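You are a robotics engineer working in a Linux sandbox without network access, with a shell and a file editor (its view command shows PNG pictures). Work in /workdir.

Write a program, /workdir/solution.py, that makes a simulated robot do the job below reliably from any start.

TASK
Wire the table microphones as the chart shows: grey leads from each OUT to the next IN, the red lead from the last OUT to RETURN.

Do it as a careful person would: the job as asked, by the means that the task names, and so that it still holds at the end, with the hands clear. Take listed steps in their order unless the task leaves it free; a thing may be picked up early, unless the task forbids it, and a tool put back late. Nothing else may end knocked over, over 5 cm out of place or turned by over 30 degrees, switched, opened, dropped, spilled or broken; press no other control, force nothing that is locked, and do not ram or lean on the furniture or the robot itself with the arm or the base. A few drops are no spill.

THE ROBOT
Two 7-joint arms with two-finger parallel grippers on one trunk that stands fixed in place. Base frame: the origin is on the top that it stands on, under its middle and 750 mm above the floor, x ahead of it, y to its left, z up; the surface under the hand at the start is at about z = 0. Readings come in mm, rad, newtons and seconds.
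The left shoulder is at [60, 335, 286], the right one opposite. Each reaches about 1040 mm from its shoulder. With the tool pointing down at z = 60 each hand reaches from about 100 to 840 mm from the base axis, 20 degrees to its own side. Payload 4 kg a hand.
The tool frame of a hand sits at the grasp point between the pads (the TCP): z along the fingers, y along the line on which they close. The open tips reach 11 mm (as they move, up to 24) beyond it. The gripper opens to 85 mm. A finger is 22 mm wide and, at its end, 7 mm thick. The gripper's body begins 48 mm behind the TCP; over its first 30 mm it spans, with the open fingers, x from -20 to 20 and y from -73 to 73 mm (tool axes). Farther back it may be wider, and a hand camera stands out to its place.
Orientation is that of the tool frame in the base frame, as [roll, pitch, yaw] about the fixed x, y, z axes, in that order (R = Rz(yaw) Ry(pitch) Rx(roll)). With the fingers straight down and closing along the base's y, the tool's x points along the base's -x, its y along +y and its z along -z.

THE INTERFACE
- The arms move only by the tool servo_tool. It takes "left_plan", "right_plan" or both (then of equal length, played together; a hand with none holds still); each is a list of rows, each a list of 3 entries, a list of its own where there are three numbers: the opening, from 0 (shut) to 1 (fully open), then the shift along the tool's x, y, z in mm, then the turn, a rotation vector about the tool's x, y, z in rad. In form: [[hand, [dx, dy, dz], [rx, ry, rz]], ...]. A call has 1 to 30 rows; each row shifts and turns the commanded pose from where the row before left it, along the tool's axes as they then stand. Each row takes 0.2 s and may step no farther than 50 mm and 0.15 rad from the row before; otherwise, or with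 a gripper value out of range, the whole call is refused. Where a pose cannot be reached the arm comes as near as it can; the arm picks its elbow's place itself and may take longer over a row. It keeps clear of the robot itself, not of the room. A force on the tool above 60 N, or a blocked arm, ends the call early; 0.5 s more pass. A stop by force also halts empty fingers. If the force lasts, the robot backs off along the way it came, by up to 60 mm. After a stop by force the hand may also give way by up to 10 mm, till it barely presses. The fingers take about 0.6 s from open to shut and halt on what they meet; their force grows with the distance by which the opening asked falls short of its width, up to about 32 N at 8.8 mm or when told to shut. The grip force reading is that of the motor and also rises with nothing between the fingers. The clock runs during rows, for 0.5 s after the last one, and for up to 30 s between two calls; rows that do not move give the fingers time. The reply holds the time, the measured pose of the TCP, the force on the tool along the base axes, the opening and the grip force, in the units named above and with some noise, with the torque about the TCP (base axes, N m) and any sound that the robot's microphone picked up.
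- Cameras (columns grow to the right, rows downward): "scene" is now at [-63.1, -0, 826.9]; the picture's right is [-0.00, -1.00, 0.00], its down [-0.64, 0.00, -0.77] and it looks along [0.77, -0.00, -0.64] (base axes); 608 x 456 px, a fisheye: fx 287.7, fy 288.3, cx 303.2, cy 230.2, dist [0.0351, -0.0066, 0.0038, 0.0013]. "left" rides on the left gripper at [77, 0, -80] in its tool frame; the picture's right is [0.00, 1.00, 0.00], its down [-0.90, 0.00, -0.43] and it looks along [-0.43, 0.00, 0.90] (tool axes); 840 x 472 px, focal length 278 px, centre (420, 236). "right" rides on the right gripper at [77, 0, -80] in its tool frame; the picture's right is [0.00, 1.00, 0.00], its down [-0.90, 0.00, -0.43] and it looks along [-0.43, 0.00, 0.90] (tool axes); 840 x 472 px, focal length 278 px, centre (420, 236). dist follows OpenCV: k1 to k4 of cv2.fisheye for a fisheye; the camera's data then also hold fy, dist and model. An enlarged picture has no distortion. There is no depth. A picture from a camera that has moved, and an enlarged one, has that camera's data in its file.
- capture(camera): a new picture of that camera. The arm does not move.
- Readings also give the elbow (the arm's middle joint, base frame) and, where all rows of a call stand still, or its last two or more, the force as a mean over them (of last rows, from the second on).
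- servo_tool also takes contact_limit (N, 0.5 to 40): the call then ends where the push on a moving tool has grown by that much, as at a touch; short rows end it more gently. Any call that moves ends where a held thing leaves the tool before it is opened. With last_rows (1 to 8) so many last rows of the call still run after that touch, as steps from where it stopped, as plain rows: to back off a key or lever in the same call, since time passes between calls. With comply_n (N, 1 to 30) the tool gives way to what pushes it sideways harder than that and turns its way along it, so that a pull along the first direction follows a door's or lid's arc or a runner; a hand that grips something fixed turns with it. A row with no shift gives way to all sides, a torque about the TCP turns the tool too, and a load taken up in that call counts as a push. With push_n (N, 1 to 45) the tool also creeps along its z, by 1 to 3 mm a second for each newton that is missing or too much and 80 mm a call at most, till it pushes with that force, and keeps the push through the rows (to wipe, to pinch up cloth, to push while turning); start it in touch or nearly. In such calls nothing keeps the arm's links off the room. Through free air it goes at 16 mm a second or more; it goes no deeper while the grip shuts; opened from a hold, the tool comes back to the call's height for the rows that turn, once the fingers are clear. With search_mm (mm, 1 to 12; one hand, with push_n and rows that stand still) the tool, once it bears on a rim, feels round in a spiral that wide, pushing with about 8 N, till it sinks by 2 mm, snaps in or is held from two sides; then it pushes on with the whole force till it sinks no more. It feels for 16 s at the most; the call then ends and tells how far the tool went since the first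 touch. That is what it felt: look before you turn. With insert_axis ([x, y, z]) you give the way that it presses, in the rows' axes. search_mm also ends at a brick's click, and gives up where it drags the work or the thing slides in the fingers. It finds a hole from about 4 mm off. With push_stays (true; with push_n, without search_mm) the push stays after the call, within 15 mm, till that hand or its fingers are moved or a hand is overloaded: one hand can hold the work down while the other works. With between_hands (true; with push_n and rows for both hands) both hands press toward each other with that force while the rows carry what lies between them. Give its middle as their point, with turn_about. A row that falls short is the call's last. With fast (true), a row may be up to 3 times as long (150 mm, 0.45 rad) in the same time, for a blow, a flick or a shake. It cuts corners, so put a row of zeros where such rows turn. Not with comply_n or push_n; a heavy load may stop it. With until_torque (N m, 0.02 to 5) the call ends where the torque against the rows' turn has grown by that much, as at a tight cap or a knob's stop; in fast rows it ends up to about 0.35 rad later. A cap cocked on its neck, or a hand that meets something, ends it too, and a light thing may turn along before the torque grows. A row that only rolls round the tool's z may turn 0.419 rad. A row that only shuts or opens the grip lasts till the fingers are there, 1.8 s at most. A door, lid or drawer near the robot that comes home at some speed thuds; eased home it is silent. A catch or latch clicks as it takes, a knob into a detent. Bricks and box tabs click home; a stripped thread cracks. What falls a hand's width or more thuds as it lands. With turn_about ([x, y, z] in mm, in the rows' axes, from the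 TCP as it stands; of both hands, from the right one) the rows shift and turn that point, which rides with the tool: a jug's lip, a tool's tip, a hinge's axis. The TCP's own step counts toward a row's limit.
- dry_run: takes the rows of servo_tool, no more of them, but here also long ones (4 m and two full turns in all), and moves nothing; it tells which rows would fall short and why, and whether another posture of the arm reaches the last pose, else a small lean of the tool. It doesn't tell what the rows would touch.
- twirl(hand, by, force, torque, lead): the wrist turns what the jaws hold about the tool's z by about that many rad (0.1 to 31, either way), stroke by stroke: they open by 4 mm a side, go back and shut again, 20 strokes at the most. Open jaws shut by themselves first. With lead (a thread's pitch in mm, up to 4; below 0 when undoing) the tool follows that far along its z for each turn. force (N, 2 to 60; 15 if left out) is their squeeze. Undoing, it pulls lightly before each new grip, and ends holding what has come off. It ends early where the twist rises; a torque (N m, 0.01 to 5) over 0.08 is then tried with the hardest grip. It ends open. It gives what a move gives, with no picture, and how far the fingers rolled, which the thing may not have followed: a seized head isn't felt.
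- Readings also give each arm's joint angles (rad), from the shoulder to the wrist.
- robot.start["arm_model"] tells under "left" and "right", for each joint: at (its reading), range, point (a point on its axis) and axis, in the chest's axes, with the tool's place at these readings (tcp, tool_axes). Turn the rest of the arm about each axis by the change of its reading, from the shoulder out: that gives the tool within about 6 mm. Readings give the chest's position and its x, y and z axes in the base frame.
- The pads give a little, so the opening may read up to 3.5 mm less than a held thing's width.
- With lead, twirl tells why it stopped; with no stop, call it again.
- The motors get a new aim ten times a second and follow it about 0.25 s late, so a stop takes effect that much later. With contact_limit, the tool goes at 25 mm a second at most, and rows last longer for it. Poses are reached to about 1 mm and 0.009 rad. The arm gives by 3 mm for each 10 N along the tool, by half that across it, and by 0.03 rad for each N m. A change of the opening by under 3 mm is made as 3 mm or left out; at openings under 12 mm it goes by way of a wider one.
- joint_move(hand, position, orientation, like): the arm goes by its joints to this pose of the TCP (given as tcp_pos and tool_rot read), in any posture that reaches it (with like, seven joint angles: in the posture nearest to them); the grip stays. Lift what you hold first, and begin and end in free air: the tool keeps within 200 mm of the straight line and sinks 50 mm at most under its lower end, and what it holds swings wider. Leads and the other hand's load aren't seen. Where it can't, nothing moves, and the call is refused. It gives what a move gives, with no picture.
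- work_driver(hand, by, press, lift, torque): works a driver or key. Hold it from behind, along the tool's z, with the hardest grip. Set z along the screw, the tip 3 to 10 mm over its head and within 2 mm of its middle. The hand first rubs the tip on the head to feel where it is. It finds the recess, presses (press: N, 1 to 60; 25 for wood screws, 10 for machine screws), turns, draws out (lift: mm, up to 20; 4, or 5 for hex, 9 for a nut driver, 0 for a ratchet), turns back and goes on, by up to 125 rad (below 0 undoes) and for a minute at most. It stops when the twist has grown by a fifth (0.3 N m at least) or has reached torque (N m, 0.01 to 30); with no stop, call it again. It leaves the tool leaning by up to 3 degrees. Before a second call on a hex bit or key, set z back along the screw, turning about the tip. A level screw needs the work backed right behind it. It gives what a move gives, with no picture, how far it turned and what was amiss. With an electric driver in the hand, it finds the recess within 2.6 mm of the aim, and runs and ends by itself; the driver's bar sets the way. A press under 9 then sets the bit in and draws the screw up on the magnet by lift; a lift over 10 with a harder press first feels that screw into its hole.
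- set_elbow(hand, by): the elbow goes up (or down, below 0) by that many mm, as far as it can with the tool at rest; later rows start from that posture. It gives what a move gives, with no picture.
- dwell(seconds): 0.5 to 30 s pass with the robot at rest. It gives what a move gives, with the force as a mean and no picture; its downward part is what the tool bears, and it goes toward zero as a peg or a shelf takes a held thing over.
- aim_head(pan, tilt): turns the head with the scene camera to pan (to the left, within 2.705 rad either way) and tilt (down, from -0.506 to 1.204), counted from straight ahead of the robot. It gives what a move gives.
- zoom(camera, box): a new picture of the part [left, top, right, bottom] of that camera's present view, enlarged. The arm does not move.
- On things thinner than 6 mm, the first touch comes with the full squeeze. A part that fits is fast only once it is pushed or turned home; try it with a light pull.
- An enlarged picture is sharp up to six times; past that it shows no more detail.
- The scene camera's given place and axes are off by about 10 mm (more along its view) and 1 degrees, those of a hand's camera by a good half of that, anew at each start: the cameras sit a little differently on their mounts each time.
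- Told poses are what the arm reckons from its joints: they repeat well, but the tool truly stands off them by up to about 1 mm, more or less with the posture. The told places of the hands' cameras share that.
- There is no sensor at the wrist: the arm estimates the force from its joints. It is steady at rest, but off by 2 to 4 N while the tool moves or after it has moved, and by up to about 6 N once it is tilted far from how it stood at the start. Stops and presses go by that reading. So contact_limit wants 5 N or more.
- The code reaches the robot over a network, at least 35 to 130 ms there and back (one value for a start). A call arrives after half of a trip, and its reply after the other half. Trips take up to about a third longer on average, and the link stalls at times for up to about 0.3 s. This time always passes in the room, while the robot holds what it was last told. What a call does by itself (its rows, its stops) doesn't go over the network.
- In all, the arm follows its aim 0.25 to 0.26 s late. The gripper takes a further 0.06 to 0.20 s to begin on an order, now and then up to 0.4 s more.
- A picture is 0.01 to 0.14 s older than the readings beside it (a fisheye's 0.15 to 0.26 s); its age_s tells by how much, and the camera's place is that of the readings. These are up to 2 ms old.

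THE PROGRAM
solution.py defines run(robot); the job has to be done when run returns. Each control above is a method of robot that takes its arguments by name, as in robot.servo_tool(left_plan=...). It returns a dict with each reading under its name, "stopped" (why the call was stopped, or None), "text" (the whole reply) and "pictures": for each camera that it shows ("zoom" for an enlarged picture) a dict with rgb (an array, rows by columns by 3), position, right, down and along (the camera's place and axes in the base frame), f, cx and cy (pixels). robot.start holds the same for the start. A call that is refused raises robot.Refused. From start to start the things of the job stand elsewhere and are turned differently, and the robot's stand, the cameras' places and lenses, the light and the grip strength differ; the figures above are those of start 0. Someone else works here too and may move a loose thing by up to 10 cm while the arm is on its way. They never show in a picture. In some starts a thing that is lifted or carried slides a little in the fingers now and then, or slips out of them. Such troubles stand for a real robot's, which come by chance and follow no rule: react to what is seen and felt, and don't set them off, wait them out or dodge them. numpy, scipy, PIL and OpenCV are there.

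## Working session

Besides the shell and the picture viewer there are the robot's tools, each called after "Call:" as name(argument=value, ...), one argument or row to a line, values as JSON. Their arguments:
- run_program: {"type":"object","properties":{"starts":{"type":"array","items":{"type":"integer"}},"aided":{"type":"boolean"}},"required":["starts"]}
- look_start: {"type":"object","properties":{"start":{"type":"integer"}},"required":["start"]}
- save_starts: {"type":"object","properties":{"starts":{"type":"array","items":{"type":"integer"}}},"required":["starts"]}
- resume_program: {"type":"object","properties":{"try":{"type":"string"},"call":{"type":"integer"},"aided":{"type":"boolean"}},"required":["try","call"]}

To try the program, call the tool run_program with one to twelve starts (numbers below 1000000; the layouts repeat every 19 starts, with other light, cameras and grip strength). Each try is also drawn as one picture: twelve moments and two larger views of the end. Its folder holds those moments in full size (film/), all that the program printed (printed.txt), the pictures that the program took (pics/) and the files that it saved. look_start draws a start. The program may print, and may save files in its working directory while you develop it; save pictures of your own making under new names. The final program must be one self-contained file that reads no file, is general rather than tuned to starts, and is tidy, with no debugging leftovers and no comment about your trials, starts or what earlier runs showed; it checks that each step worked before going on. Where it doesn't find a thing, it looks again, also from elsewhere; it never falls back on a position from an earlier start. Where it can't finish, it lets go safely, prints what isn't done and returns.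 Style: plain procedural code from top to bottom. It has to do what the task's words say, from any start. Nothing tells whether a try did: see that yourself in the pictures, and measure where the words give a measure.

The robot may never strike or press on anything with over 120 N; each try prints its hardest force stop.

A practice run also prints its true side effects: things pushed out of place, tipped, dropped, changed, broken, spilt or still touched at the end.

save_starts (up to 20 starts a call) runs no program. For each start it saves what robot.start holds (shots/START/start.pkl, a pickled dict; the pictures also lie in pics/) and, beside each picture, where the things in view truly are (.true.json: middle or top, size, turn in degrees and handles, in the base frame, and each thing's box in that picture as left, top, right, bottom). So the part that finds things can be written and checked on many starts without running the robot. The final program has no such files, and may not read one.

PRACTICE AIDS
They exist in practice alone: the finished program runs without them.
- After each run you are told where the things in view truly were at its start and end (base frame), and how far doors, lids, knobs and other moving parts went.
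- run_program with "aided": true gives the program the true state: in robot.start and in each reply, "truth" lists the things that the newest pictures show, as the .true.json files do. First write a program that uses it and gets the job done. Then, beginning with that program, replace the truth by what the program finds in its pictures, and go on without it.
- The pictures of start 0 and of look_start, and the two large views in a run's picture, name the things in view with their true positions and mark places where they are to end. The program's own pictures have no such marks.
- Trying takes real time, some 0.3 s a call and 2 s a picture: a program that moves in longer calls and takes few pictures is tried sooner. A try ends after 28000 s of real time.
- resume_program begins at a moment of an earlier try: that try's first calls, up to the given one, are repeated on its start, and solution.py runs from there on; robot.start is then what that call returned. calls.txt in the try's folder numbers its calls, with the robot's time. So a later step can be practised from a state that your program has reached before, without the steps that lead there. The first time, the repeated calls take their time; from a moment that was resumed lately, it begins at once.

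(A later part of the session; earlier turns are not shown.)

```bash
cd /workdir && cat src/40_job.py | head -420
```

```text
# ---------------------------------------------------------------- looking round

def seat_of(rig, socket, gap=0.0):
    """The pose of a plug that is home in this socket, or that many mm short of it."""
    return beyond(rig['boxes'][socket[0]], -BODY[0] - gap, socket_side(socket))


def row_of(rig):
    """The pose of the whole row of boxes: the middle of their fronts, heading into them."""
    places = np.array([rig['boxes'][name][:2] for name in BOXES])
    return np.r_[places.mean(0), bearing(places[2:].sum(0) - places[:2].sum(0)) + np.pi / 2]


def hands_for(rig, place):
    """The hands whose shoulders are on the leads' side of the row, the nearer one first."""
    nearest = sorted(HANDS, key=lambda hand: np.linalg.norm(shoulder_of(rig, hand)[:2] - place[:2]))
    return [hand for hand in nearest if to_own(row_of(rig), shoulder_of(rig, hand))[0] < 0] or nearest


def locate_row(rig):
    """Lift both hands out of the head's sight and find the boxes roughly."""
    for hand in HANDS:
        now, aloft = stance_of(rig, hand), parking(rig, hand)
        move(rig, hand, [shifted(now, UP * max(aloft[2] - now[2], 0.0)), aloft])
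    size = np.array(rig['robot'].start['pictures']['scene']['rgb'].shape[1::-1] * 2)
    for pan, tilt in ((0.0, 1.0), (-0.4, 0.9), (0.4, 0.9), (0.0, 0.7), (0.0, 1.2)):
        order(rig, 'aim_head', pan=pan, tilt=tilt)
        picture = rig['robot'].zoom(camera='scene', box=(size * [0.17, 0.13, 0.83, 0.79]).tolist())['pictures']['zoom']
        boxes = find_row({'at': np.array(picture['position']), 'f': picture['f'], 'rgb': picture['rgb'],
                          'axes': np.array([picture['right'], picture['down'], picture['along']]),
                          'centre': np.array([picture['cx'], picture['cy']]) - 0.5})
        if boxes:
            return boxes
    raise Miss('the microphones were not found')


def calibrate(rig, hand):
    """Learn how a hand's camera sits on its mount, over the table before the row."""
    if hand in rig['mount']:
        return
    park(rig, other(hand))
    row = row_of(rig)
    for before, aside in ((200, 0), (230, 70), (200, -70)):
        travel(rig, hand, route(rig, hand, [np.r_[to_world(row, [-before, aside, 90]), row[2], 0, 0]]), 1.0, rest=3)
        picture = rig['robot'].zoom(camera=hand, box=[220, 230, 620, 455])['pictures']['zoom']
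        mount = fit_camera_mount(picture, float(reading(rig, hand, 'grip_width')))
        if mount:
            rig['mount'][hand] = mount
            return
    raise Miss(f'the {hand} camera did not make out its fingers')


def review_box(rig, view, name):
    """Bring a box's pose up to date, and see whether the plugs that snapped into it are still there."""
    pose, plugged = rig['boxes'][name], [each for each in rig['snapped'] if each[0] == name]
    found = find_box(view, name, pose)
    if found is not None and (not plugged or np.linalg.norm(found[:2] - pose[:2]) > 12):
        found = fit_box(view, name, found)
        rig['boxes'][name] = pose if found is None else found
    for socket in plugged if found is not None else ():
        seated = is_seated(view, colour_of(socket), seat_of(rig, socket))
        if seated is not None:
            rig['seated'] = rig['seated'] | {socket} if seated else rig['seated'] - {socket}


def survey(rig, socket, viewpoint):
    """Look from above at the table before a socket; gives a map of it and the view."""
    row = row_of(rig)
    ends = [socket] if colour_of(socket) == 'red' else [socket, partner_of(socket)]
    aside = np.clip(np.mean([to_own(row, seat_of(rig, end) * [1, 1, 0])[1] for end in ends]), -190, 190)
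    back, shift = VIEWPOINTS[viewpoint % len(VIEWPOINTS)]
    middle = np.array([-115.0 - back, np.clip(aside + shift, -230, 230), 0.0])
    camera = to_world(row, middle + [min(back, 60) - 135, 0, 400])
    stance = stance_with(CAMERA_AT, camera, row[2], 0.15 - min(back, 60) / 400)
    *spare, hand = hands_for(rig, stance)
    for each in (*spare, hand):
        calibrate(rig, each)
    park(rig, other(hand))
    way = route(rig, hand, [stance])
    if way is None:
        park(rig, hand)
    travel(rig, hand, way or route(rig, hand, [stance]), 1.0, rest=2)
    view = look(rig, hand, to_world(row, middle), 760)
    if spare:
        park(rig, hand)
    for name in BOXES:
        if abs(to_own(row, rig['boxes'][name] * [1, 1, 0])[1] - middle[1]) < 280 and not back:
            review_box(rig, view, name)
    return map_table(view, rig['boxes'], beyond(row, middle[0] - 200, middle[1] - 350), 420, 700), view


def spare_link(table, plug, others):
    """How unlikely it is that a grey plug is joined to any of the others."""
    steps = follow_cable(table, 'grey', boot_of(plug), GREY_CABLE + 30)
    return min([link_cost(steps, each) for each in others] + [50.0])


def choose_plug(rig, socket, table, view):
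    """The loose plug that belongs in this socket, the run of its cable, and whether the choice is beyond doubt.

    The plug is None where the run is seen but not the plug at its end.
    """
    colour, partner = colour_of(socket), partner_of(socket)
    row, seat = row_of(rig), seat_of(rig, socket)
    taken = [on_level(view, project(view, to_world(seat_of(rig, each), [-5, 0, SOCKET_HEIGHT])), LYING_HEIGHT)
             for each in rig['seated']]
    plugs = [plug for plug in find_plugs(table, colour, np.arange(-np.pi, np.pi, np.pi / 18))
             if all(np.linalg.norm(plug[:2] - place[:2]) > 16 for place in taken)]
    lead = np.inf
    if colour == 'red':
        plugs.sort(key=lambda plug: np.linalg.norm(plug[:2] - seat[:2]))
    elif partner not in rig['seated']:
        plugs.sort(key=lambda plug: np.sign(socket_side(socket)) * to_own(row, plug * [1, 1, 0])[1])
    else:
        boot = boot_of(seat_of(rig, partner))
        boot[:2] = on_level(view, project(view, np.r_[boot[:2], SOCKET_HEIGHT]), LYING_HEIGHT)[:2]
        steps = follow_cable(table, colour, boot, GREY_CABLE + 30)
        plugs.sort(key=lambda plug: link_cost(steps, plug))
        costs = [link_cost(steps, plug) for plug in plugs] + [np.inf, np.inf]
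        count = int(GREY_CABLE / CABLE_STEP) - 8
        if costs[0] > steps[count - 1][1][0] + 25 or costs[0] > 60:
            if steps[count - 1][1][0] > 35:
                raise Miss('the lead could not be followed')
            return None, cable_run(steps, count)[::-1] + [0, 0, np.pi], False
        lead = costs[1] - costs[0]
        if lead < 15:
            lead += spare_link(table, plugs[0], plugs[2:]) - spare_link(table, plugs[1], plugs[2:])
            plugs[0] = plugs[0 if lead > 0 else 1]
    if not plugs:
        raise Miss(f'no loose {colour} plug is in sight')
    steps = follow_cable(table, colour, boot_of(plugs[0]), 260 if colour == 'red' else 100)
    return plugs[0], cable_run(steps, len(steps)), abs(lead) > 8


# ---------------------------------------------------------------- planning

def grasp_stance(plug, lean, height):
    """The stance whose finger tips hold a plug at this pose, their lowest corner at this height."""
    tips = to_world(plug, [4 * lean - 7, 0, height + 11 * abs(np.sin(lean))])
    return stance_with([0, 0, SHUT_TIP - 0.3], tips, plug[2], lean)


def socket_stance(rig, socket, gap, lean, height):
    return grasp_stance(seat_of(rig, socket, gap), lean, height + SOCKET_HEIGHT - BODY[2])


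def viewing_stance(rig, socket, lean):
    """Where the camera sees both sockets of the box between the open fingers."""
    return grasp_stance(beyond(rig['boxes'][socket[0]], -50), lean, 55.0)


def carrying(rig, socket, plug, lean, height):
    """The way of a held plug from the table to a little before its socket."""
    down, front = grasp_stance(plug, lean, height), socket_stance(rig, socket, FRONT_GAP, lean, height)
    return [down, shifted(down, UP * 48), shifted(front, UP * 24), front]


def insertion_works(rig, socket, plug, height):
    """Each hand and lean with room for the whole work on a plug, and the stances of that work."""
    balls = box_balls(rig)
    hands = hands_for(rig, beyond(rig['boxes'][socket[0]], 0, 8 * socket_side(socket)))
    for hand, lean in itertools.product(hands, (0.25, 0.1, 0.4, 0.0, 0.55, 0.7)):
        carry = carrying(rig, socket, plug, lean, height)
        work = chained(viewing_stance(rig, socket, lean),
                       [shifted(carry[0], UP * HOVER), *carry, socket_stance(rig, socket, -4.0, lean, height)])
        if in_span(rig, hand, work) and clearance(balls, between(work[1:-1], 10.0, 0.1)) > 5:
            yield hand, lean, work


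def holding_stances(rig, hand, socket, work):
    """Stances in which a hand's shut fingers bear on the socket's box, clear of the other's work; the best first."""
    name, box = socket[0], rig['boxes'][socket[0]]
    balls = np.concatenate([box_balls(rig, solid=False), hand_balls(work[0]), hand_balls(work[-1])])
    tilts = ((0.0, 0.0), (0.2, 0.0), (0.35, 0.0), (0.0, 0.25), (0.0, -0.25))
    ranked = []
    for turn in np.arange(0, 2 * np.pi, np.pi / 4):
        scored = []
        for depth, side, (lean, roll) in itertools.product(range(20, 96, 15), range(-54, 55, 18), tilts):
            tips = to_world(box, [depth, side, BOX_TOP + 11 * np.sin(lean) + 7 * abs(np.sin(roll))])
            stance = stance_with([0, 0, SHUT_TIP], tips, box[2] + turn, lean, roll)
            foot = to_own(box, tips + BOX_TOP * tool_axes(stance)[:, 2])
            if 15 < foot[0] < 100 and abs(foot[1]) < 56 and in_span(rig, hand, [stance]):
                strain = max(abs(winding_at(rig, hand, stance) - np.pi) - 2.2, 0.55 - wrist_bend(rig, hand, stance), 0)
                room = clearance(balls, [stance, shifted(stance, UP * 25)]) if strain < 0.3 else 0.0
                if room > 6:
                    scored.append((abs(side - socket_side(socket)) / 8 + 10 * (lean + abs(roll)) + 30 * strain
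                                   - min(room, 12), stance))
        ranked += sorted(scored, key=lambda each: each[0])[:1]
    return [stance for _, stance in sorted(ranked, key=lambda each: each[0])
            if clearance(hand_balls(stance), between(work, 15.0, 0.1)) > 5]


def plan_insertion(rig, socket, plug, height):
    """How one hand gets this plug home while the other holds the box, or None."""
    for hand, lean, work in insertion_works(rig, socket, plug, height):
        way = route(rig, hand, work)
        for hold in holding_stances(rig, other(hand), socket, work) if way else ():
            hold_way = route(rig, other(hand), [shifted(hold, UP * 25), hold], way)
            if hold_way and reachable(rig, (hand, way), (other(hand), [*hold_way, shifted(hold_way[-1], -UP * 25)]),
                                      (hand, chained(way[-1], work[1:]))):
                return {'hand': hand, 'lean': lean, 'height': height, 'way': way, 'hold': hold, 'hold way': hold_way}
    return None


def resting_place(rig, socket, table):
    """A bare place before the socket from which, give or take a little, a plug can be taken and pushed in."""
    inner = -np.sign(socket_side(socket))
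    places = [beyond(seat_of(rig, socket), -gap, inner * aside) for gap in (55, 40, 85, 120) for aside in (22, 0, -25)]
    places.sort(key=lambda place: beside(table, 'taken', place, 0, 22) > 0.05)
    return next((place for place in places if plan_insertion(rig, socket, beyond(place, -15), 1.8)), None)


def plan_shift(rig, start, goal, height, lift, turns):
    """How a hand takes a plug or a cable at one pose and lays it down at another, or None."""
    balls = box_balls(rig)
    for lean, turn, hand in itertools.product((0.1, -0.15, 0.4, -0.4, 0.65), turns, hands_for(rig, start)):
        first, last = [grasp_stance(pose + [0, 0, turn], lean, height) for pose in (start, goal)]
        work = chained(shifted(first, UP * HOVER), [first, shifted(first, UP * lift), shifted(last, UP * lift),
                                                    last, shifted(last, UP * HOVER)])
        if in_span(rig, hand, work) and clearance(balls, between(work, 10.0, 0.1)) > 5:
            way = route(rig, hand, work)
            if way:
                return {'hand': hand, 'lean': lean, 'height': height, 'way': way, 'work': work}
    return None


def plan_pull(rig, socket, table, run, lengths):
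    """How a hand takes the cable as near its plug as it can and draws it back along itself, or None."""
    anchor = boot_of(seat_of(rig, partner_of(socket)))[:2]
    for index, length in itertools.product(range(7, len(run) - 4, 6), lengths):
        spot = np.r_[run[index, :2], bearing(run[index - 3] - run[index + 3])]
        goal = beyond(spot, -length)
        if beside(table, 'taken', beyond(spot, -6), 5, 15) > 0.05 or beside(table, 'bulky', spot, 15, 30) > 0.03:
            continue
        if (colour_of(socket) == 'grey' and partner_of(socket) in rig['seated']
                and np.linalg.norm(goal[:2] - anchor) > GREY_CABLE - index * CABLE_STEP - 40):
            continue
        plan = plan_shift(rig, spot, goal, 0.3, 5.0, (0.0, np.pi))
        if plan:
            return plan
    return None


# ---------------------------------------------------------------- handling

def hold_down(rig, hand, stance):
    move(rig, hand, [shifted(stance, UP * 6), shifted(stance, -UP * 8)], step=3.5, contact_limit=6)
    if abs(stance_of(rig, hand)[2] - stance[2]) > 4:
        raise Miss('the holding hand did not meet the top of the box')
    order(rig, 'servo_tool', **{hand + '_plan': [[0.0, [0, 0, 0], [0, 0, 0]]] * 5}, push_n=HOLD_FORCE, push_stays=True)


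def measure_box(rig, hand, name):
    view = look(rig, hand, to_world(rig['boxes'][name], [0, 0, SOCKET_HEIGHT]), 170)
    pose = fit_box(view, name, rig['boxes'][name])
    if pose is None:
        raise Miss(f'the sockets of {name} are not where they were')
    rig['boxes'][name] = pose


def shut_on(rig, hand, stance):
    """Go down to a stance at the table and shut the fingers; gives the width of what they hold."""
    move(rig, hand, [shifted(stance, UP * 18)], step=25.0)
    move(rig, hand, [stance], step=5.0, rest=1, contact_limit=8)
    short = stance_of(rig, hand)[2] - stance[2]
    if short > 3.0:
        raise Miss('the fingers met something on the way down')
    settle(rig, hand, shifted(stance, UP * short))
    set_fingers(rig, hand, 0.0)
    return reading(rig, hand, 'grip_width')


def pick_plug(rig, colour, plug, plan):
    """Look at the plug from close by and shut the fingers on it; gives its pose and the height of the tips."""
    hand, lean, height = plan['hand'], plan['lean'], plan['height']
    hover = shifted(grasp_stance(plug, lean, height), UP * HOVER)
    travel(rig, hand, chained(stance_of(rig, hand), [hover]), 0.3, rest=3)
    view = look(rig, hand, to_world(plug, [-15, 0, LYING_HEIGHT]), 260)
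    table = map_table(view, rig['boxes'], beyond(plug, -90, -60), 150, 120)
    near = [each for each in find_plugs(table, colour, np.arange(-0.4, 0.41, 0.04))
            if np.linalg.norm(each[:2] - plug[:2]) < 15 and abs(wrap(each[2] - plug[2])) < 0.5]
    if not near:
        raise Miss('the plug is not where it was')
    down = grasp_stance(near[0], lean, height)
    rig['snagged'] = True
    if is_covered(table, colour, near[0]):
        raise Miss('another lead lies over the plug')
    if not 14.0 < shut_on(rig, hand, down) < 16.5:
        raise Miss('the fingers did not shut on the flanks of the plug')
    rig['snagged'] = False
    return near[0], height + stance_of(rig, hand)[2] - down[2]


def carry(rig, hand, stances):
    if not move(rig, hand, stances, step=15.0, rest=2) or reading(rig, hand, 'grip_width') < 14:
        raise Miss('the plug slipped out of the fingers')


def push_home(rig, hand, socket, lean, height):
    """Push the held plug into the socket; tells whether it snapped in."""
    near, past = [socket_stance(rig, socket, gap, lean, height) for gap in (TIP_END - BODY[0] + 5, -16.0)]
    move(rig, hand, [near], step=4.0, rest=1)
    settle(rig, hand, near)
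    for limit in (20, 27):
        here = stance_of(rig, hand)
        left = (past - here)[:3] @ direction(near[3])
        move(rig, hand, [shifted(here, left * direction(near[3]))], step=1.5, contact_limit=limit)
        if 'snap' in str(rig['reply'].get('heard')):
            return True
    return False


def plug_in(rig, socket, plug, plan):
    hand, lean = plan['hand'], plan['lean']
    travel(rig, hand, plan['way'], 1.0, rest=3)
    measure_box(rig, hand, socket[0])
    travel(rig, other(hand), plan['hold way'], 0.0)
    hold_down(rig, other(hand), plan['hold'])
    measure_box(rig, hand, socket[0])
    plug, height = pick_plug(rig, colour_of(socket), plug, plan)
    rig['lay down'] = hand, [socket_stance(rig, socket, FRONT_GAP + 5, lean, height), grasp_stance(plug, lean, height)]
    carry(rig, hand, carrying(rig, socket, plug, lean, height)[1:])
    look(rig, hand, to_world(seat_of(rig, socket, FRONT_GAP), [5, 0, SOCKET_HEIGHT]), 100)
    if not push_home(rig, hand, socket, lean, height):
        raise Miss('the plug did not snap in')
    rig['lay down'] = None
    rig['snapped'].add(socket)
    rig['seated'].add(socket)


def shift_plug(rig, socket, plug, plan):
    hand = plan['hand']
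    travel(rig, hand, plan['way'], 0.3)
    pick_plug(rig, colour_of(socket), plug, plan)
    carry(rig, hand, [shifted(stance_of(rig, hand), UP * 48), plan['work'][3], shifted(plan['work'][4], UP * 12)])
    move(rig, hand, [plan['work'][4]], step=5.0, contact_limit=6)


def pull_cable(rig, plan):
    hand, work = plan['hand'], plan['work']
    travel(rig, hand, plan['way'], 0.25)
    if not 1.0 < shut_on(rig, hand, work[1]) < 11.0:
        raise Miss('the fingers did not get the cable')
    move(rig, hand, work[2:4], step=10.0)


def make_room(rig, socket):
    """Ease a box round a little where one of its sockets lies too close to the robot's post for a hand."""
    name, box = socket[0], rig['boxes'][socket[0]]
    hand, inner = hands_for(rig, box)[0], -np.sign(socket_side(socket))
    stroke = (28.0, 14.0, 0.0)[rig['eased'][name]]
    work = [stance_with([-11, 0, SHUT_TIP], to_world(box, [depth, inner * side, height]), box[2], 0.2)
            for depth, side, height in ((-10, 50, 90), (-10, 50, 46), (0, 50, 46), (stroke, 50 + stroke / 3, 46),
                                        (stroke - 12, 50 + stroke / 3, 46), (stroke - 12, 50 + stroke / 3, 90))]
    way = route(rig, hand, work) if stroke else None
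    travel(rig, hand, way, 0.0)
    rig['eased'][name] += 1
    if not move(rig, hand, work[1:2], step=8.0, contact_limit=8) or not move(rig, hand, work[2:4], step=3.0,
                                                                             contact_limit=25):
        raise Miss(f'{name} did not give way')
    move(rig, hand, work[4:], step=15.0)
    rig['boxes'][name] = beyond(box, 0.67 * stroke, 0.35 * inner * stroke) - [0, 0, inner * stroke / 165]
    travel(rig, hand, chained(stance_of(rig, hand), [viewing_stance(rig, socket, 0.2)]), 1.0, rest=3)
    measure_box(rig, hand, name)


def clear_away(rig):
    """Lay down a plug that is still held, and lift both hands off the work."""
    if rig['lay down']:
        hand, (out, down) = rig['lay down']
        rig['lay down'] = None
        if reading(rig, hand, 'grip_width') > 10:
            move(rig, hand, [out], step=6.0)
            move(rig, hand, [shifted(out, UP * 24), shifted(down, UP * 48), shifted(down, UP * 12)], step=15.0)
            move(rig, hand, [down], step=5.0, contact_limit=6)
    for hand in HANDS:
        now = stance_of(rig, hand)
        if now[2] < 70:
            set_fingers(rig, hand, 0.32)
            move(rig, hand, [shifted(now, UP * 55 - 10 * direction(now[3]))], step=15.0)
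    for hand in HANDS:
        now = stance_of(rig, hand)
        if clearance(box_balls(rig), [now]) < 6:
            move(rig, hand, [shifted(now, UP * 32)], step=12.0)


# ---------------------------------------------------------------- the job

def next_socket(rig):
    return next((socket for socket in SOCKETS if socket not in rig['seated']), None)


def serve(rig, socket, viewpoint):
    """One go at a socket: plug in the lead that belongs there, or take a step toward that."""
    table, view = survey(rig, socket, viewpoint)
    if socket != next_socket(rig):
        return None
    plug, run, certain = choose_plug(rig, socket, table, view)
    snagged, rig['snagged'] = rig['snagged'], False
    lengths = (55,)
    if not (plug is None or snagged or is_covered(table, colour_of(socket), plug)
            or beside(table, 'bulky', plug, 15, 24) > 0.1):
        height = 4.6 if beside(table, 'taken', beyond(plug, -5), 12, 21) > 0.04 else 1.8
        rig['doubts'] = 0 if certain else rig['doubts'] + 1
        plan = rig['doubts'] not in (1, 2) and plan_insertion(rig, socket, plug, height)
        if plan:
            return plug_in(rig, socket, plug, plan)
        front = seat_of(rig, socket, FRONT_GAP)
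        if np.linalg.norm(front[:2]) < 140 and not plan_insertion(rig, socket, front, height):
            return make_room(rig, socket)
        place = resting_place(rig, socket, table)
        plan = place is not None and plan_shift(rig, plug, place, height, 48.0, (0.0,))
        if plan:
            return shift_plug(rig, socket, plug, plan)
        if place is None:
            raise Miss('no hand has room at the socket')
        lengths = (100, 55)
    plan = plan_pull(rig, socket, table, run, lengths)
```

```bash
cd /workdir && cat src/40_job.py | tail -n +421
```

```text
    if not plan:
        raise Miss('the lead lies where no hand can take it')
    return pull_cable(rig, plan)


def wire(rig):
    """Serve the sockets in the chart's order, till a last look along the row finds every plug in."""
    goes, misses = dict.fromkeys((*SOCKETS, None), 0), 0
    while goes[next_socket(rig)] < 12:
        socket = next_socket(rig)
        goes[socket] += 1
        try:
            clear_away(rig)
            if socket:
                serve(rig, socket, misses)
            else:
                survey(rig, SOCKETS[0], 0)
                survey(rig, SOCKETS[5], 0)
                if next_socket(rig) is None:
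                    return
            misses = 0
        except (Miss, rig['robot'].Refused) as miss:
            print(*(socket or ['Last look']), '-', miss)
            misses += 1


def run(robot):
    rig = {'robot': robot, 'reply': robot.start, 'opening': dict.fromkeys(HANDS, 1.0), 'mount': {}, 'boxes': {},
           'snapped': set(), 'seated': set(), 'lay down': None, 'snagged': False, 'doubts': 0, 'eased': dict.fromkeys(BOXES, 0)}
    try:
        rig['boxes'] = locate_row(rig)
        wire(rig)
        clear_away(rig)
        for hand in HANDS:
            park(rig, hand)
    except (Miss, robot.Refused) as miss:
        print('Stopped -', miss)
    left = [' '.join(socket) for socket in SOCKETS if socket not in rig['seated']]
    print('Not plugged in: ' + ', '.join(left) if left else 'All eight plugs are in.')
```

```bash
cd /workdir && cat dev/sl.sh dev/hook.py dev/hooked.txt dev/v_sur.py; ls runs/023_start16; cat runs/023_start16/printed.txt | cut -c1-150 | head -40
```

```text
#!/bin/bash
# short log
grep -v "^ *#.*dry.*every row\|^ *> fit_box\|^ *< fit_box \[\|^ *> find_plugs\|^ *> is_\|is_covered False\|is_seated True\|^ *look\|> choose_plug\|> clear_away\|^ *[<>] route" $1/log.txt | cut -c1-${2:-170}


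# ---- dev hooks
import pickle as _pk, time as _tm, traceback as _tb
_LOG = open('log.txt', 'w')
_VIEWS = []
_DEPTH = [0]
def _f(x):
    if isinstance(x, np.ndarray):
        return '[' + ' '.join('%.4g' % round(v, 2) for v in x.ravel()[:6]) + (' ..' if x.size > 6 else '') + ']'
    if isinstance(x, dict): return '{}'
    if isinstance(x, (list, tuple)): return '(' + ','.join(_f(v) for v in x[:4]) + (',..%d' % len(x) if len(x) > 4 else '') + ')'
    if isinstance(x, float): return '%.3g' % x
    return str(x)
def _log(*a):
    _LOG.write('  ' * _DEPTH[0] + ' '.join(_f(v) for v in a) + '\n'); _LOG.flush()
def _wrap(name):
    fn = globals()[name]
    def inner(*a, **k):
        _log('>', name, *[v for v in a if not isinstance(v, dict)])
        _DEPTH[0] += 1
        try:
            r = fn(*a, **k)
        except Miss as e:
            _DEPTH[0] -= 1; _log('<', name, 'MISS', str(e)); raise
        _DEPTH[0] -= 1
        if r is not None or name.startswith(('plan', 'fi')): _log('<', name, r)
        return r
    globals()[name] = inner
for _n in _HOOKED.split():
    _wrap(_n)
_look = look
def look(rig, hand, target, span):
    v = _look(rig, hand, target, span)
    import sys
    tag = sys._getframe(1).f_code.co_name
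    _VIEWS.append(dict({k: x for k, x in v.items() if k != 'rgb'}, tag=tag, call=_N[0], hand=hand, target=target, boxes=dict(rig['boxes']), seated=set(rig['seated']), held=rig.get('lay down'), width=float(reading(rig, hand, 'grip_width')), mount=rig['mount'][hand]))
    _log('look', len(_VIEWS) - 1, tag, 'call', _N[0])
    _pk.dump(_VIEWS, open('views.pkl', 'wb'))
    return v
_N = [0]
class _Spy:
    def __init__(s, r):
        s.r = r; s.start = dict(r.start); s.Refused = r.Refused
        if 'scene' not in s.start.get('pictures', {}):
            s.start['pictures'] = {c: r.capture(camera=c)['pictures'][c] for c in ('scene', 'left', 'right')}
            _N[0] += 3
            s.start.setdefault('arm_model', {h: {'point': [0, [60, 335 * SIDE[h], 0]]} for h in HANDS})
            s.start['chest position'] = [0, 0, 285.6]
    def __getattr__(s, n):
        def f(**k):
            _N[0] += 1
            try:
                r = getattr(s.r, n)(**k)
            except s.r.Refused as e:
                _log('#%d' % _N[0], n, 'REFUSED', str(e)[:200]); raise
            if n == 'dry_run':
                _log('#%d' % _N[0], 'dry', len(list(k.values())[0]), r['text'][:200].replace('\n', ' | '))
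            elif n not in ('zoom', 'capture', 'aim_head'):
                for h in HANDS:
                    if h + '_plan' in k or k.get('hand') == h:
                        g = lambda q: np.array(r[h + '_' + q], float)
                        _log('#%d' % _N[0], h[0].upper(), len(k.get(h + '_plan', [])), *[f'{a}={b}' for a, b in k.items() if 'plan' not in a], g('tcp_pos'), 'F', g('contact_force').round(), 'w', g('grip_width'), 'el', g('elbow').round(), 'q7', g('joint angles')[6], (r['stopped'] or '').replace('the force on the tool changed by as much as was asked','LIMIT').split(';')[0][:150], r.get('heard') or '', *[l[:200] for l in r['text'].split('\n') if not l.startswith(('left_', 'right_', 'left joints', 'right joints', 'time', 'chest', 'head', 'stopped', 'heard'))])
            return r
        return f
_RIGS = {}
_serve = serve
def serve(rig, *a):
    import copy
    _RIGS[_N[0]] = copy.deepcopy({k: v for k, v in rig.items() if k not in ('robot', 'reply')})
    _pk.dump(_RIGS, open('rigs.pkl', 'wb'))
    _log('STATE at call', _N[0])
    return _serve(rig, *a)
if 'RESUME' in globals():
    _N[0] = RESUME[0]
    def locate_row(rig):
        rig.update(RESUME[1]); return rig['boxes']
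_run = run
def run(robot):
    t = _tm.time()
    _run(_Spy(robot))
    print('real', round(_tm.time() - t), 'cpu', round(_tm.process_time()))
serve choose_plug plan_insertion resting_place plan_shift plan_pull hold_down route measure_box pick_plug push_home shift_plug pull_cable make_room clear_away is_covered find_plugs fit_box is_seated
exec(open('/workdir/dev/common.py').read())
V=views('/workdir/runs/'+sys.argv[1]); ims=[]
print([(i,v['tag'][:4],v['call']) for i,v in enumerate(V)])
for i in sys.argv[2:]:
    im=rgb(V[int(i)]).copy(); cv2.putText(im,i,(5,25),0,0.9,(255,255,0),2); ims.append(im)
if ims: tile('/tmp/v.png',ims,2 if len(ims)>1 else 1,800)
calls.txt
film
film.png
log.txt
pics
printed.txt
rigs.pkl
solution.py
views.pkl
MIC 1 OUT - the plug did not snap in
MIC 2 OUT - the lead lies where no hand can take it
MIC 2 OUT - the lead lies where no hand can take it
MIC 3 IN - no hand has room at the socket
MIC 3 IN - no hand has room at the socket
MIC 3 IN - the lead lies where no hand can take it
MIC 3 IN - no hand has room at the socket
MIC 3 IN - the fingers met something on the way down
MIC 3 IN - no hand has room at the socket
MIC 3 IN - no hand has room at the socket
MIC 3 IN - no hand has room at the socket
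MIC 3 IN - no hand has room at the socket
MIC 3 IN - no hand has room at the socket
Not plugged in: MIC 3 IN, MIC 3 OUT, CONTROL RETURN
real 1133 cpu 111
```

```bash
cd /workdir && dev/sl.sh runs/023_start16 130 | head -120
```

```text
#1 L 8 [429.7 260 439.6] F [-0 0 0] w [85.3] el [178 434 676] q7 1.73  
#2 R 9 [429.3 -260.3 439.9] F [1 -2 0] w [85.3] el [134 -359 699] q7 2.04  
STATE at call 4
> serve (CONTROL,OUT) 0
  #6 L 30 [348.7 143.4 90] F [0 0 2] w [85.3] el [284 332 643] q7 -2.84  
  #7 L 2 [348.9 143.4 90.3] F [-0 0 2] w [85.3] el [283 332 643] q7 -2.84  
  #10 L 9 [523.4 117.8 332.6] F [-2 -0 0] w [85.3] el [287 376 637] q7 -2.35  
    < find_plugs ([398.7 -1.25 -0.98],[546.8 30.19 -1.33],[459.4 61.16 -0.98],[339.4 -14.43 -1.68],..6)
  < choose_plug ([634.5 51.39 -1.33],[629.1 75.16 2.17 627.4 77.64 2.17 ..],True)
  > plan_insertion (CONTROL,OUT) [634.5 51.39 -1.33] 1.8
      #12 dry 7 left hand would fall short: row 7 (row 7: joint 1 at its end (1 is at the shoulder); short by 17.0 mm and 0.0 rad;
      #13 dry 8 left hand would fall short: row 8 (row 8: joint 1 at its end (1 is at the shoulder); short by 17.0 mm and 0.0 rad;
      #14 dry 8 left hand would fall short: row 8 (row 8: joint 1 at its end (1 is at the shoulder); short by 17.0 mm and 0.0 rad;
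      #15 dry 7 left hand would fall short: row 1, 2, 5, 6, 7 (row 1: joint 1 at its end (1 is at the shoulder); short by 87.0 mm 
      #16 dry 8 left hand would fall short: row 2, 3, 6, 7, 8 (row 2: joint 1 at its end (1 is at the shoulder); short by 105.0 mm
      #17 dry 8 left hand would fall short: row 1, 2, 3, 6, 7, 8 (row 1: joint 1 at its end (1 is at the shoulder); short by 87.0 
  < plan_insertion {}
  #21 L 10 [656.7 22.4 79.4] F [0 -2 1] w [85.3] el [442 359 460] q7 -2.28  
  > measure_box left CONTROL
  #23 R 29 [626.7 -84.5 115.1] F [-0 -1 -1] w [0] el [360 -216 558] q7 -1.64  
  > hold_down right [626.8 -83.84 91.02 1.63 0.2 0]
    #24 R 10 contact_limit=6 [626.3 -84.2 92.1] F [-0 -0 0] w [0] el [365 -213 552] q7 -1.62 stopped in row 10 (right hand): LIMIT
    #25 R 5 push_n=36 push_stays=True [626.8 -83.1 91.5] F [-13 -12 35] w [0] el [363 -208 551] q7 -1.64  
  > measure_box left CONTROL
  > pick_plug grey [634.5 51.39 -1.33]
    #27 L 5 [631.1 65.7 87.1] F [0 -0 1] w [25.5] el [412 394 507] q7 -2.48  
    < find_plugs ([634.5 51.39 -1.29])
    #29 L 2 [630.4 64 45] F [-1 1 2] w [25.5] el [423 386 491] q7 -2.53  
    #30 L 5 contact_limit=8 [630.7 65.9 27.6] F [-1 -0 2] w [25.5] el [429 386 482] q7 -2.53  
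    #31 L 2 [630.9 65.9 27.9] F [-1 0 3] w [25.5] el [429 386 482] q7 -2.53  
    #32 L 2 [630 64.6 27.4] F [-1 -1 2] w [25.5] el [429 385 482] q7 -2.53  
    #33 L 2 [631.1 66 28.1] F [-2 -2 1] w [25.5] el [428 386 482] q7 -2.53  
    #34 L 2 [630.5 65.1 27.5] F [-1 -2 2] w [25.5] el [429 385 482] q7 -2.53  
    #35 L 2 [630.6 65.1 27.2] F [-0 -2 3] w [15.1] el [429 385 482] q7 -2.53  
  < pick_plug ([634.5 51.39 -1.29],1.73)
  #36 L 12 [616.4 10.6 51.1] F [-0 -0 2] w [15.1] el [438 360 469] q7 -2.37  
  > push_home left (CONTROL,OUT) 0.4 1.73
    #38 L 5 [618.2 -2.2 50.4] F [-1 0 2] w [15.1] el [441 349 464] q7 -2.37  
    #39 L 22 contact_limit=20 [620.2 -22.7 50.7] F [-0 2 3] w [14.8] el [460 356 416] q7 -2.55 stopped in row 22 (left hand): LIMI
  < push_home True
  #40 L 2 [619.2 -23.2 50.6] F [1 1 0] w [27.3] el [459 359 417] q7 -2.56  
  #41 L 4 [620.2 -13.1 105.9] F [-0 0 2] w [27.3] el [448 364 446] q7 -2.53  
  #42 R 3 [626.1 -80 100.5] F [-1 -1 -1] w [0] el [362 -210 554] q7 -1.63  
STATE at call 42
> serve (MIC 1,IN) 0
  #44 R 10 [429.3 -259.4 439.9] F [1 -0 0] w [0] el [121 -310 702] q7 -1.57  
  #46 L 8 [560.6 115.2 333.1] F [-0 -0 -1] w [85.3] el [349 389 586] q7 -2.44  
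    < find_plugs ([338.7 -15.71 -1.7],[461 63.23 -0.82],[398 -0.86 -1],[246.3 -10.12 -1.87],..5)
  < choose_plug ([547.9 27.34 -1.52],[547.7 54.12 1.22 548.6 56.99 1.27 ..],True)
  > plan_insertion (MIC 1,IN) [547.9 27.34 -1.52] 1.8
  < plan_insertion {}
  #51 L 10 [489.7 14.1 80.1] F [-0 0 2] w [85.3] el [424 373 493] q7 -2.66  
  > measure_box left MIC 1
  #53 R 17 [507.3 -146.9 115.6] F [-1 -3 0] w [0] el [326 -241 599] q7 -0.412  
  > hold_down right [508.6 -147.4 91.02 3 0.2 0]
    #54 R 10 contact_limit=6 [509 -147.8 92] F [1 -3 2] w [0] el [337 -240 590] q7 -0.398 stopped in row 10 (right hand): LIMIT 
    #55 R 5 push_n=36 push_stays=True [508.6 -147.8 91.7] F [-5 -7 36] w [0] el [334 -240 593] q7 -0.4  
  > measure_box left MIC 1
  > pick_plug grey [547.9 27.34 -1.52]
    #57 L 5 [547.2 38.8 85.9] F [-0 0 2] w [25.5] el [422 386 493] q7 -2.71  
    < find_plugs ([546.8 28.29 -1.64])
    #59 L 2 [547.2 40 45] F [0 -0 0] w [25.5] el [439 384 460] q7 -2.58  
    #60 L 5 contact_limit=8 [547.8 40 26.9] F [-0 1 2] w [25.5] el [444 382 452] q7 -2.6  
    #61 L 2 [547.8 40 27.3] F [-0 0 2] w [15.1] el [443 382 452] q7 -2.6  
  < pick_plug ([546.8 28.29 -1.64],2.29)
  #62 L 12 [521.9 0.6 50.9] F [0 -1 1] w [15.1] el [441 358 462] q7 -2.61  
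  > push_home left (MIC 1,IN) 0.25 2.29
    #64 L 5 [520.3 -12.1 50.9] F [1 -1 2] w [15.1] el [446 347 453] q7 -2.62  
    #65 L 23 contact_limit=20 [518.7 -27.1 50.8] F [-4 12 4] w [15.1] el [474 353 360] q7 -2.79   left hand out of reach, approach
    #66 L 13 contact_limit=27 [518.1 -31.5 50.3] F [-8 13 4] w [15.1] el [476 354 348] q7 -2.82  snap left hand out of reach, appr
  < push_home True
  #67 L 2 [521.2 -36.8 50.5] F [-1 0 1] w [27.3] el [476 351 349] q7 -2.84  
  #68 L 4 [520.1 -20.9 106.4] F [-1 -0 1] w [27.3] el [469 362 380] q7 -2.8  
  #69 R 3 [505.1 -146.7 103.4] F [-1 -3 0] w [0] el [330 -242 597] q7 -0.405  
STATE at call 69
> serve (MIC 1,OUT) 0
  #71 R 10 [430.7 -260.8 441.3] F [1 -1 -1] w [0] el [125 -320 701] q7 -0.374  
  #73 L 9 [386.7 108.4 331.5] F [1 0 1] w [85.3] el [247 437 648] q7 -2.71  
    < find_plugs ([461.5 62.59 -0.83],[338 -17.19 -1.7],[399.4 -2.34 -1],[248.7 -12.3 -1.7])
  < choose_plug ([461.5 62.59 -0.83],[441.1 84.35 2.37 438.9 86.45 2.37 ..],True)
  > plan_insertion (MIC 1,OUT) [461.5 62.59 -0.83] 1.8
      #75 dry 7 left hand would fall short: row 2, 3, 4, 5 (row 2: joint 1, 7 at its end (1 is at the shoulder); short by 29.0 mm 
      #76 dry 8 left hand would fall short: row 3, 4, 5, 6 (row 3: joint 1, 7 at its end (1 is at the shoulder); short by 29.0 mm 
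      #77 dry 8 left hand would fall short: row 3, 4, 5, 6 (row 3: joint 1, 7 at its end (1 is at the shoulder); short by 29.0 mm 
      #78 dry 7 left hand would fall short: row 2, 3, 4, 5, 7 (row 2: joint 1, 7 at its end (1 is at the shoulder); short by 45.0 
      #79 dry 8 left hand would fall short: row 3, 4, 5, 6, 8 (row 3: joint 1, 7 at its end (1 is at the shoulder); short by 45.0 
      #80 dry 8 left hand would fall short: row 3, 4, 5, 6, 8 (row 3: joint 1, 7 at its end (1 is at the shoulder); short by 45.0 
      #81 dry 7 left hand would fall short: row 2, 3, 4, 5 (row 2: joint 1, 7 at its end (1 is at the shoulder); short by 18.0 mm 
      #82 dry 8 left hand would fall short: row 3, 4, 5, 6 (row 3: joint 1, 7 at its end (1 is at the shoulder); short by 18.0 mm 
      #83 dry 8 left hand would fall short: row 3, 4, 5, 6 (row 3: joint 1, 7 at its end (1 is at the shoulder); short by 18.0 mm 
      #84 dry 7 left hand would fall short: row 1, 2, 3, 4, 5, 6, 7 (row 1: joint 1 at its end (1 is at the shoulder); short by 56
      #85 dry 8 left hand would fall short: row 2, 3, 4, 5, 6, 7, 8 (row 2: joint 1 at its end (1 is at the shoulder); short by 75
      #86 dry 8 left hand would fall short: row 1, 2, 3, 4, 5, 6, 7, 8 (row 1: joint 1 at its end (1 is at the shoulder); short by
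  < plan_insertion {}
  #90 L 10 [491.9 16 81.5] F [-1 -0 2] w [85.3] el [427 461 446] q7 -2.5  
  > measure_box left MIC 1
  #92 R 16 [464.2 -81.2 116.1] F [-1 -2 0] w [0] el [299 -180 598] q7 -1.98  
  > hold_down right [464.5 -81.97 90.31 1.43 0 0.25]
    #93 R 10 contact_limit=6 [464.3 -81.2 90.2] F [-1 -2 1] w [0] el [309 -175 587] q7 -1.96 stopped in row 9 (right hand): LIMIT 
    #94 R 5 push_n=36 push_stays=True [464.1 -81.3 89.8] F [-3 -7 37] w [0] el [307 -175 589] q7 -1.96  
  > measure_box left MIC 1
  > pick_plug grey [461.5 62.59 -0.83]
    #96 L 10 [450 74.8 87.5] F [-1 -1 2] w [26.1] el [302 333 631] q7 -2.14  
    < find_plugs ([461.4 61.18 -0.87])
    #98 L 2 [450.2 74.3 45.1] F [1 -2 3] w [26.1] el [355 347 586] q7 -2.11  
    #99 L 5 contact_limit=8 [450.6 73.9 27.1] F [-1 -1 3] w [26.1] el [376 350 563] q7 -2.05  
    #100 L 2 [450.6 73.8 26.6] F [0 -0 3] w [15.1] el [377 350 562] q7 -2.05  
  < pick_plug ([461.4 61.18 -0.87],1.24)
  #101 L 17 [458.2 14.8 50.5] F [-1 -1 1] w [15.1] el [384 355 553] q7 -1.62  
  > push_home left (MIC 1,OUT) 0.55 1.24
    #103 L 5 [456.8 2.2 50.2] F [-0 -0 0] w [15.1] el [385 341 553] q7 -1.64  
    #104 L 2 [456.5 2 50.3] F [0 -1 2] w [15.1] el [385 343 553] q7 -1.64  
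    #105 L 23 contact_limit=20 [454.2 -12.5 49.4] F [-1 0 -0] w [14.8] el [393 344 543] q7 -1.88 stopped in row 19 (left hand): LI
    #106 L 13 contact_limit=27 [454.3 -12.6 49.4] F [-1 1 -0] w [14.8] el [395 347 540] q7 -1.92 stopped in row 13 (left hand): LI
  < push_home False
< serve MISS the plug did not snap in
  #107 L 6 [457.5 19.3 49.6] F [-2 -2 1] w [15.1] el [395 388 534] q7 -1.85  
  #108 L 14 [451 74.7 38.3] F [-0 1 0] w [14.8] el [360 343 581] q7 -2.13  
  #109 L 3 contact_limit=6 [451.5 73.9 30.7] F [0 -1 1] w [14.8] el [371 347 570] q7 -2.09 stopped in row 3 (left hand): LIMIT 
  #110 L 2 [450.8 73.7 30.8] F [-1 -2 0] w [27.3] el [371 347 570] q7 -2.09  
```

```bash
cd /workdir && dev/sl.sh runs/023_start16 150 | grep -v " dry " | sed -n '104,215p'; python dev/v_sur.py 023_start16
```

```text
  #112 R 3 [459.6 -80.8 100.9] F [0 -3 -2] w [0] el [302 -176 593] q7 -1.97  
STATE at call 112
> serve (MIC 1,OUT) 1
  #114 R 10 [429.4 -259.9 440] F [0 -2 -1] w [0] el [122 -306 701] q7 -1.89  
  #116 L 10 [476.2 110.9 332] F [-1 0 1] w [85.3] el [234 358 668] q7 -2.28  
    < find_plugs ([461.3 61.5 -1],[247.4 -9.45 -1.87],[388.7 -12.93 -1.35],[336.8 -16.33 -1.87])
  < choose_plug ([461.3 61.5 -1],[448.3 81.86 2.34 446.2 84.01 2.34 ..],True)
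  > plan_insertion (MIC 1,OUT) [461.3 61.5 -1] 1.8
  < plan_insertion {}
  #133 L 9 [491.6 16.7 81] F [-1 -1 1] w [85.3] el [397 405 527] q7 -2.04  
  > measure_box left MIC 1
  #135 R 10 [464.2 -82.2 114.6] F [1 -3 -0] w [0] el [299 -178 598] q7 -1.98  
  > hold_down right [464.6 -82.04 90.31 1.42 0 0.25]
    #136 R 10 contact_limit=6 [464.8 -82.1 90.3] F [-1 -3 1] w [0] el [308 -173 587] q7 -1.96 stopped in row 10 (right hand): LIMIT 
    #137 R 5 push_n=36 push_stays=True [464.7 -82.2 89.8] F [-3 -9 36] w [0] el [308 -174 588] q7 -1.96  
  > measure_box left MIC 1
  > pick_plug grey [461.3 61.5 -1]
    #139 L 9 [452.3 75.2 87.2] F [0 -1 1] w [25.5] el [306 349 627] q7 -2.47  
    < find_plugs ([462.7 61.19 -0.92])
    #141 L 2 [452.7 74.7 44.8] F [-0 -1 2] w [25.5] el [348 336 593] q7 -2.25  
    #142 L 5 contact_limit=8 [452 75 27.1] F [0 -1 1] w [25.5] el [368 342 573] q7 -2.23  
    #143 L 2 [452.8 74 27.4] F [0 -2 1] w [25.5] el [369 344 572] q7 -2.19  
    #144 L 2 [452.3 74.4 27] F [-1 -0 -0] w [25.5] el [367 339 574] q7 -2.2  
    #145 L 2 [452.3 74.4 27.1] F [-1 -1 0] w [14.8] el [367 339 574] q7 -2.2  
  < pick_plug ([462.7 61.19 -0.92],1.74)
  #146 L 16 [458 14.7 50.8] F [-1 -1 1] w [15.1] el [390 367 545] q7 -1.77  
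  > push_home left (MIC 1,OUT) 0.55 1.74
    #148 L 5 [457 2.2 51] F [-1 0 0] w [15.1] el [391 356 545] q7 -1.78  
    #149 L 2 [455.9 2.2 50.5] F [-0 -1 -0] w [15.1] el [391 356 545] q7 -1.78  
    #150 L 23 contact_limit=20 [453.6 -17.9 50.2] F [-1 1 4] w [14.8] el [397 347 538] q7 -1.92 stopped in row 23 (left hand): LIMIT snap
  < push_home True
  #151 L 2 [453.5 -17.9 49.8] F [-1 -1 2] w [27.3] el [397 347 538] q7 -1.92  
  #152 L 4 [455.2 -8.1 105.5] F [-1 -0 2] w [27.3] el [366 364 573] q7 -1.93  
  #153 R 3 [459.7 -81.3 101.5] F [1 -1 -0] w [0] el [301 -176 594] q7 -1.97  
STATE at call 153
> serve (MIC 2,IN) 0
  #155 R 10 [430.5 -260.7 440.4] F [-0 -2 -1] w [0] el [123 -305 701] q7 -1.88  
  #157 L 8 [387.8 108.4 332.3] F [-0 -1 1] w [85.3] el [150 355 696] q7 -2.27  
    < find_plugs ([336.8 -17.08 -1.87],[247.4 -10.11 -1.87],[390.8 -15.65 -1.18])
  < choose_plug ([390.8 -15.65 -1.18],[381.1 11.48 1.71 380.7 14.45 1.71 ..],True)
  > plan_insertion (MIC 2,IN) [390.8 -15.65 -1.18] 1.8
  < plan_insertion {}
  #174 L 10 [303.8 14.6 80.3] F [-0 0 2] w [85.3] el [323 336 615] q7 -2.25  
  > measure_box left MIC 2
  #176 R 23 [343.7 -115.1 115.9] F [0 -2 -1] w [0] el [237 -221 652] q7 0.026  
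  > hold_down right [342.9 -114.2 91.02 3.93 0.2 0]
    #177 R 10 contact_limit=6 [342.7 -114.7 91.8] F [1 -1 0] w [0] el [250 -210 642] q7 0.016 stopped in row 9 (right hand): LIMIT 
    #178 R 5 push_n=36 push_stays=True [342.4 -115 91.4] F [-4 -3 39] w [0] el [247 -213 644] q7 0.017  
  > measure_box left MIC 2
  > pick_plug grey [390.8 -15.65 -1.18]
    #180 L 6 [384.5 0.1 87.3] F [-1 -2 1] w [25.5] el [337 337 603] q7 -1.5  
    < find_plugs ([390.2 -16.96 -1.26],[341.5 -14.46 -1.58])
    #182 L 2 [385 -1.6 45.1] F [-1 -1 2] w [25.5] el [388 347 549] q7 -1.45  
    #183 L 5 contact_limit=8 [385.1 -0.7 27.1] F [-1 -0 2] w [25.5] el [406 351 524] q7 -1.46  
    #184 L 2 [385.1 -0.7 27.3] F [-1 0 2] w [14.8] el [406 351 525] q7 -1.45  
  < pick_plug ([390.2 -16.96 -1.26],1.94)
  #185 L 12 [336.2 5.7 51.4] F [-1 -1 2] w [14.8] el [369 347 571] q7 -1.21  
  > push_home left (MIC 2,IN) 0.55 1.94
    #187 L 5 [336.5 -7.2 50.8] F [-0 -2 0] w [14.8] el [375 340 565] q7 -1.02  
    #188 L 22 contact_limit=20 [336.5 -28.8 49.6] F [-0 -0 2] w [14.8] el [399 347 534] q7 -0.757 stopped in row 22 (left hand): LIMIT snap
  < push_home True
  #189 L 2 [336.5 -28.8 50.8] F [0 -2 3] w [27.3] el [398 347 536] q7 -0.752  
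  #190 L 4 [336.7 -18.2 104.3] F [-0 -1 0] w [27.3] el [379 395 553] q7 -0.368  
  #191 R 3 [340.5 -116.7 106.7] F [1 -2 -1] w [0] el [240 -218 649] q7 0.019  
STATE at call 191
> serve (MIC 2,OUT) 0
  #193 R 10 [431.4 -259.1 439.7] F [0 -2 -1] w [0] el [127 -319 701] q7 0.049  
  #195 L 9 [192.3 97.7 333.6] F [-0 0 1] w [84.7] el [240 454 645] q7 -0.192  
    < find_plugs ([248.8 -11.74 -1.7],[341.1 -14.38 -1.52])
  < choose_plug ([341.1 -14.38 -1.52],[340.6 10.29 2.02 339.3 13 2.02 ..],True)
  > plan_insertion (MIC 2,OUT) [341.1 -14.38 -1.52] 4.6
  < plan_insertion None
  > resting_place (MIC 2,OUT)
    > plan_insertion (MIC 2,OUT) [292.3 28.8 -1.57] 1.8
    < plan_insertion {}
  < resting_place [292.4 13.8 -1.57]
  > plan_shift [341.1 -14.38 -1.52] [292.4 13.8 -1.57] 4.6 48 (0)
  < plan_shift None
  > plan_pull (MIC 2,OUT) [340.6 10.29 2.02 339.3 13 2.02 ..] (100,55)
  < plan_pull None
< serve MISS the lead lies where no hand can take it
STATE at call 211
> serve (MIC 2,OUT) 1
  #213 L 5 [298.9 106.7 331.4] F [-1 0 1] w [84.7] el [279 466 619] q7 0.042  
    < find_plugs ([249.4 -10.48 -1.71],[339.6 -14.41 -1.54])
  < choose_plug ([339.6 -14.41 -1.54],[336.1 14.5 1.8 335.2 17.38 1.85 ..],True)
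  > plan_insertion (MIC 2,OUT) [339.6 -14.41 -1.54] 1.8
  < plan_insertion None
  > resting_place (MIC 2,OUT)
    > plan_insertion (MIC 2,OUT) [292.3 28.8 -1.57] 1.8
    < plan_insertion {}
  < resting_place [292.4 13.8 -1.57]
  > plan_shift [339.6 -14.41 -1.54] [292.4 13.8 -1.57] 1.8 48 (0)
  < plan_shift None
  > plan_pull (MIC 2,OUT) [336.1 14.5 1.8 335.2 17.38 1.85 ..] (100,55)
  < plan_pull None
< serve MISS the lead lies where no hand can take it
STATE at call 229
> serve (MIC 2,OUT) 2
  #231 L 5 [206 173.7 320.7] F [1 0 1] w [84.7] el [240 486 633] q7 -0.122  
    < find_plugs ([248.9 -10.5 -1.71],[336.9 -9.5 -1.19],[469.7 -29.99 4.57])
  < choose_plug ([336.9 -9.5 -1.19],[331.4 17.37 1.05 333.1 19.9 1 ..],True)
  > plan_insertion (MIC 2,OUT) [336.9 -9.5 -1.19] 4.6
  < plan_insertion None
  > resting_place (MIC 2,OUT)
    > plan_insertion (MIC 2,OUT) [292.3 28.8 -1.57] 1.8
    < plan_insertion {}
  < resting_place [292.4 13.8 -1.57]
  > plan_shift [336.9 -9.5 -1.19] [292.4 13.8 -1.57] 4.6 48 (0)
  < plan_shift None
  > plan_pull (MIC 2,OUT) [331.4 17.37 1.05 333.1 19.9 1 ..] (100,55)
    > plan_shift [379.6 63.54 -2.99] [478.4 78.88 -2.99] 0.3 5 (0,3.14)
[(0, 'surv', 11), (1, 'meas', 22), (2, 'meas', 26), (3, 'pick', 28), (4, 'plug', 37), (5, 'surv', 47), (6, 'meas', 52), (7, 'meas', 56), (8, 'pick', 58), (9, 'plug', 63), (10, 'surv', 74), (11, 'meas', 91), (12, 'meas', 95), (13, 'pick', 97), (14, 'plug', 102), (15, 'surv', 117), (16, 'meas', 134), (17, 'meas', 138), (18, 'pick', 140), (19, 'plug', 147), (20, 'surv', 158), (21, 'meas', 175), (22, 'meas', 179), (23, 'pick', 181), (24, 'plug', 186), (25, 'surv', 196), (26, 'surv', 214), (27, 'surv', 232), (28, 'surv', 258), (29, 'meas', 263), (30, 'meas', 267), (31, 'pick', 269), (32, 'plug', 277), (33, 'surv', 291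), (34, 'surv', 453), (35, 'surv', 615), (36, 'surv', 618), (37, 'surv', 780), (38, 'surv', 789), (39, 'surv', 800), (40, 'surv', 803), (41, 'meas', 808), (42, 'meas', 812), (43, 'pick', 814), (44, 'plug', 820), (45, 'surv', 832), (46, 'surv', 1012), (47, 'surv', 1192), (48, 'surv', 1372), (49, 'surv', 1552)]
```

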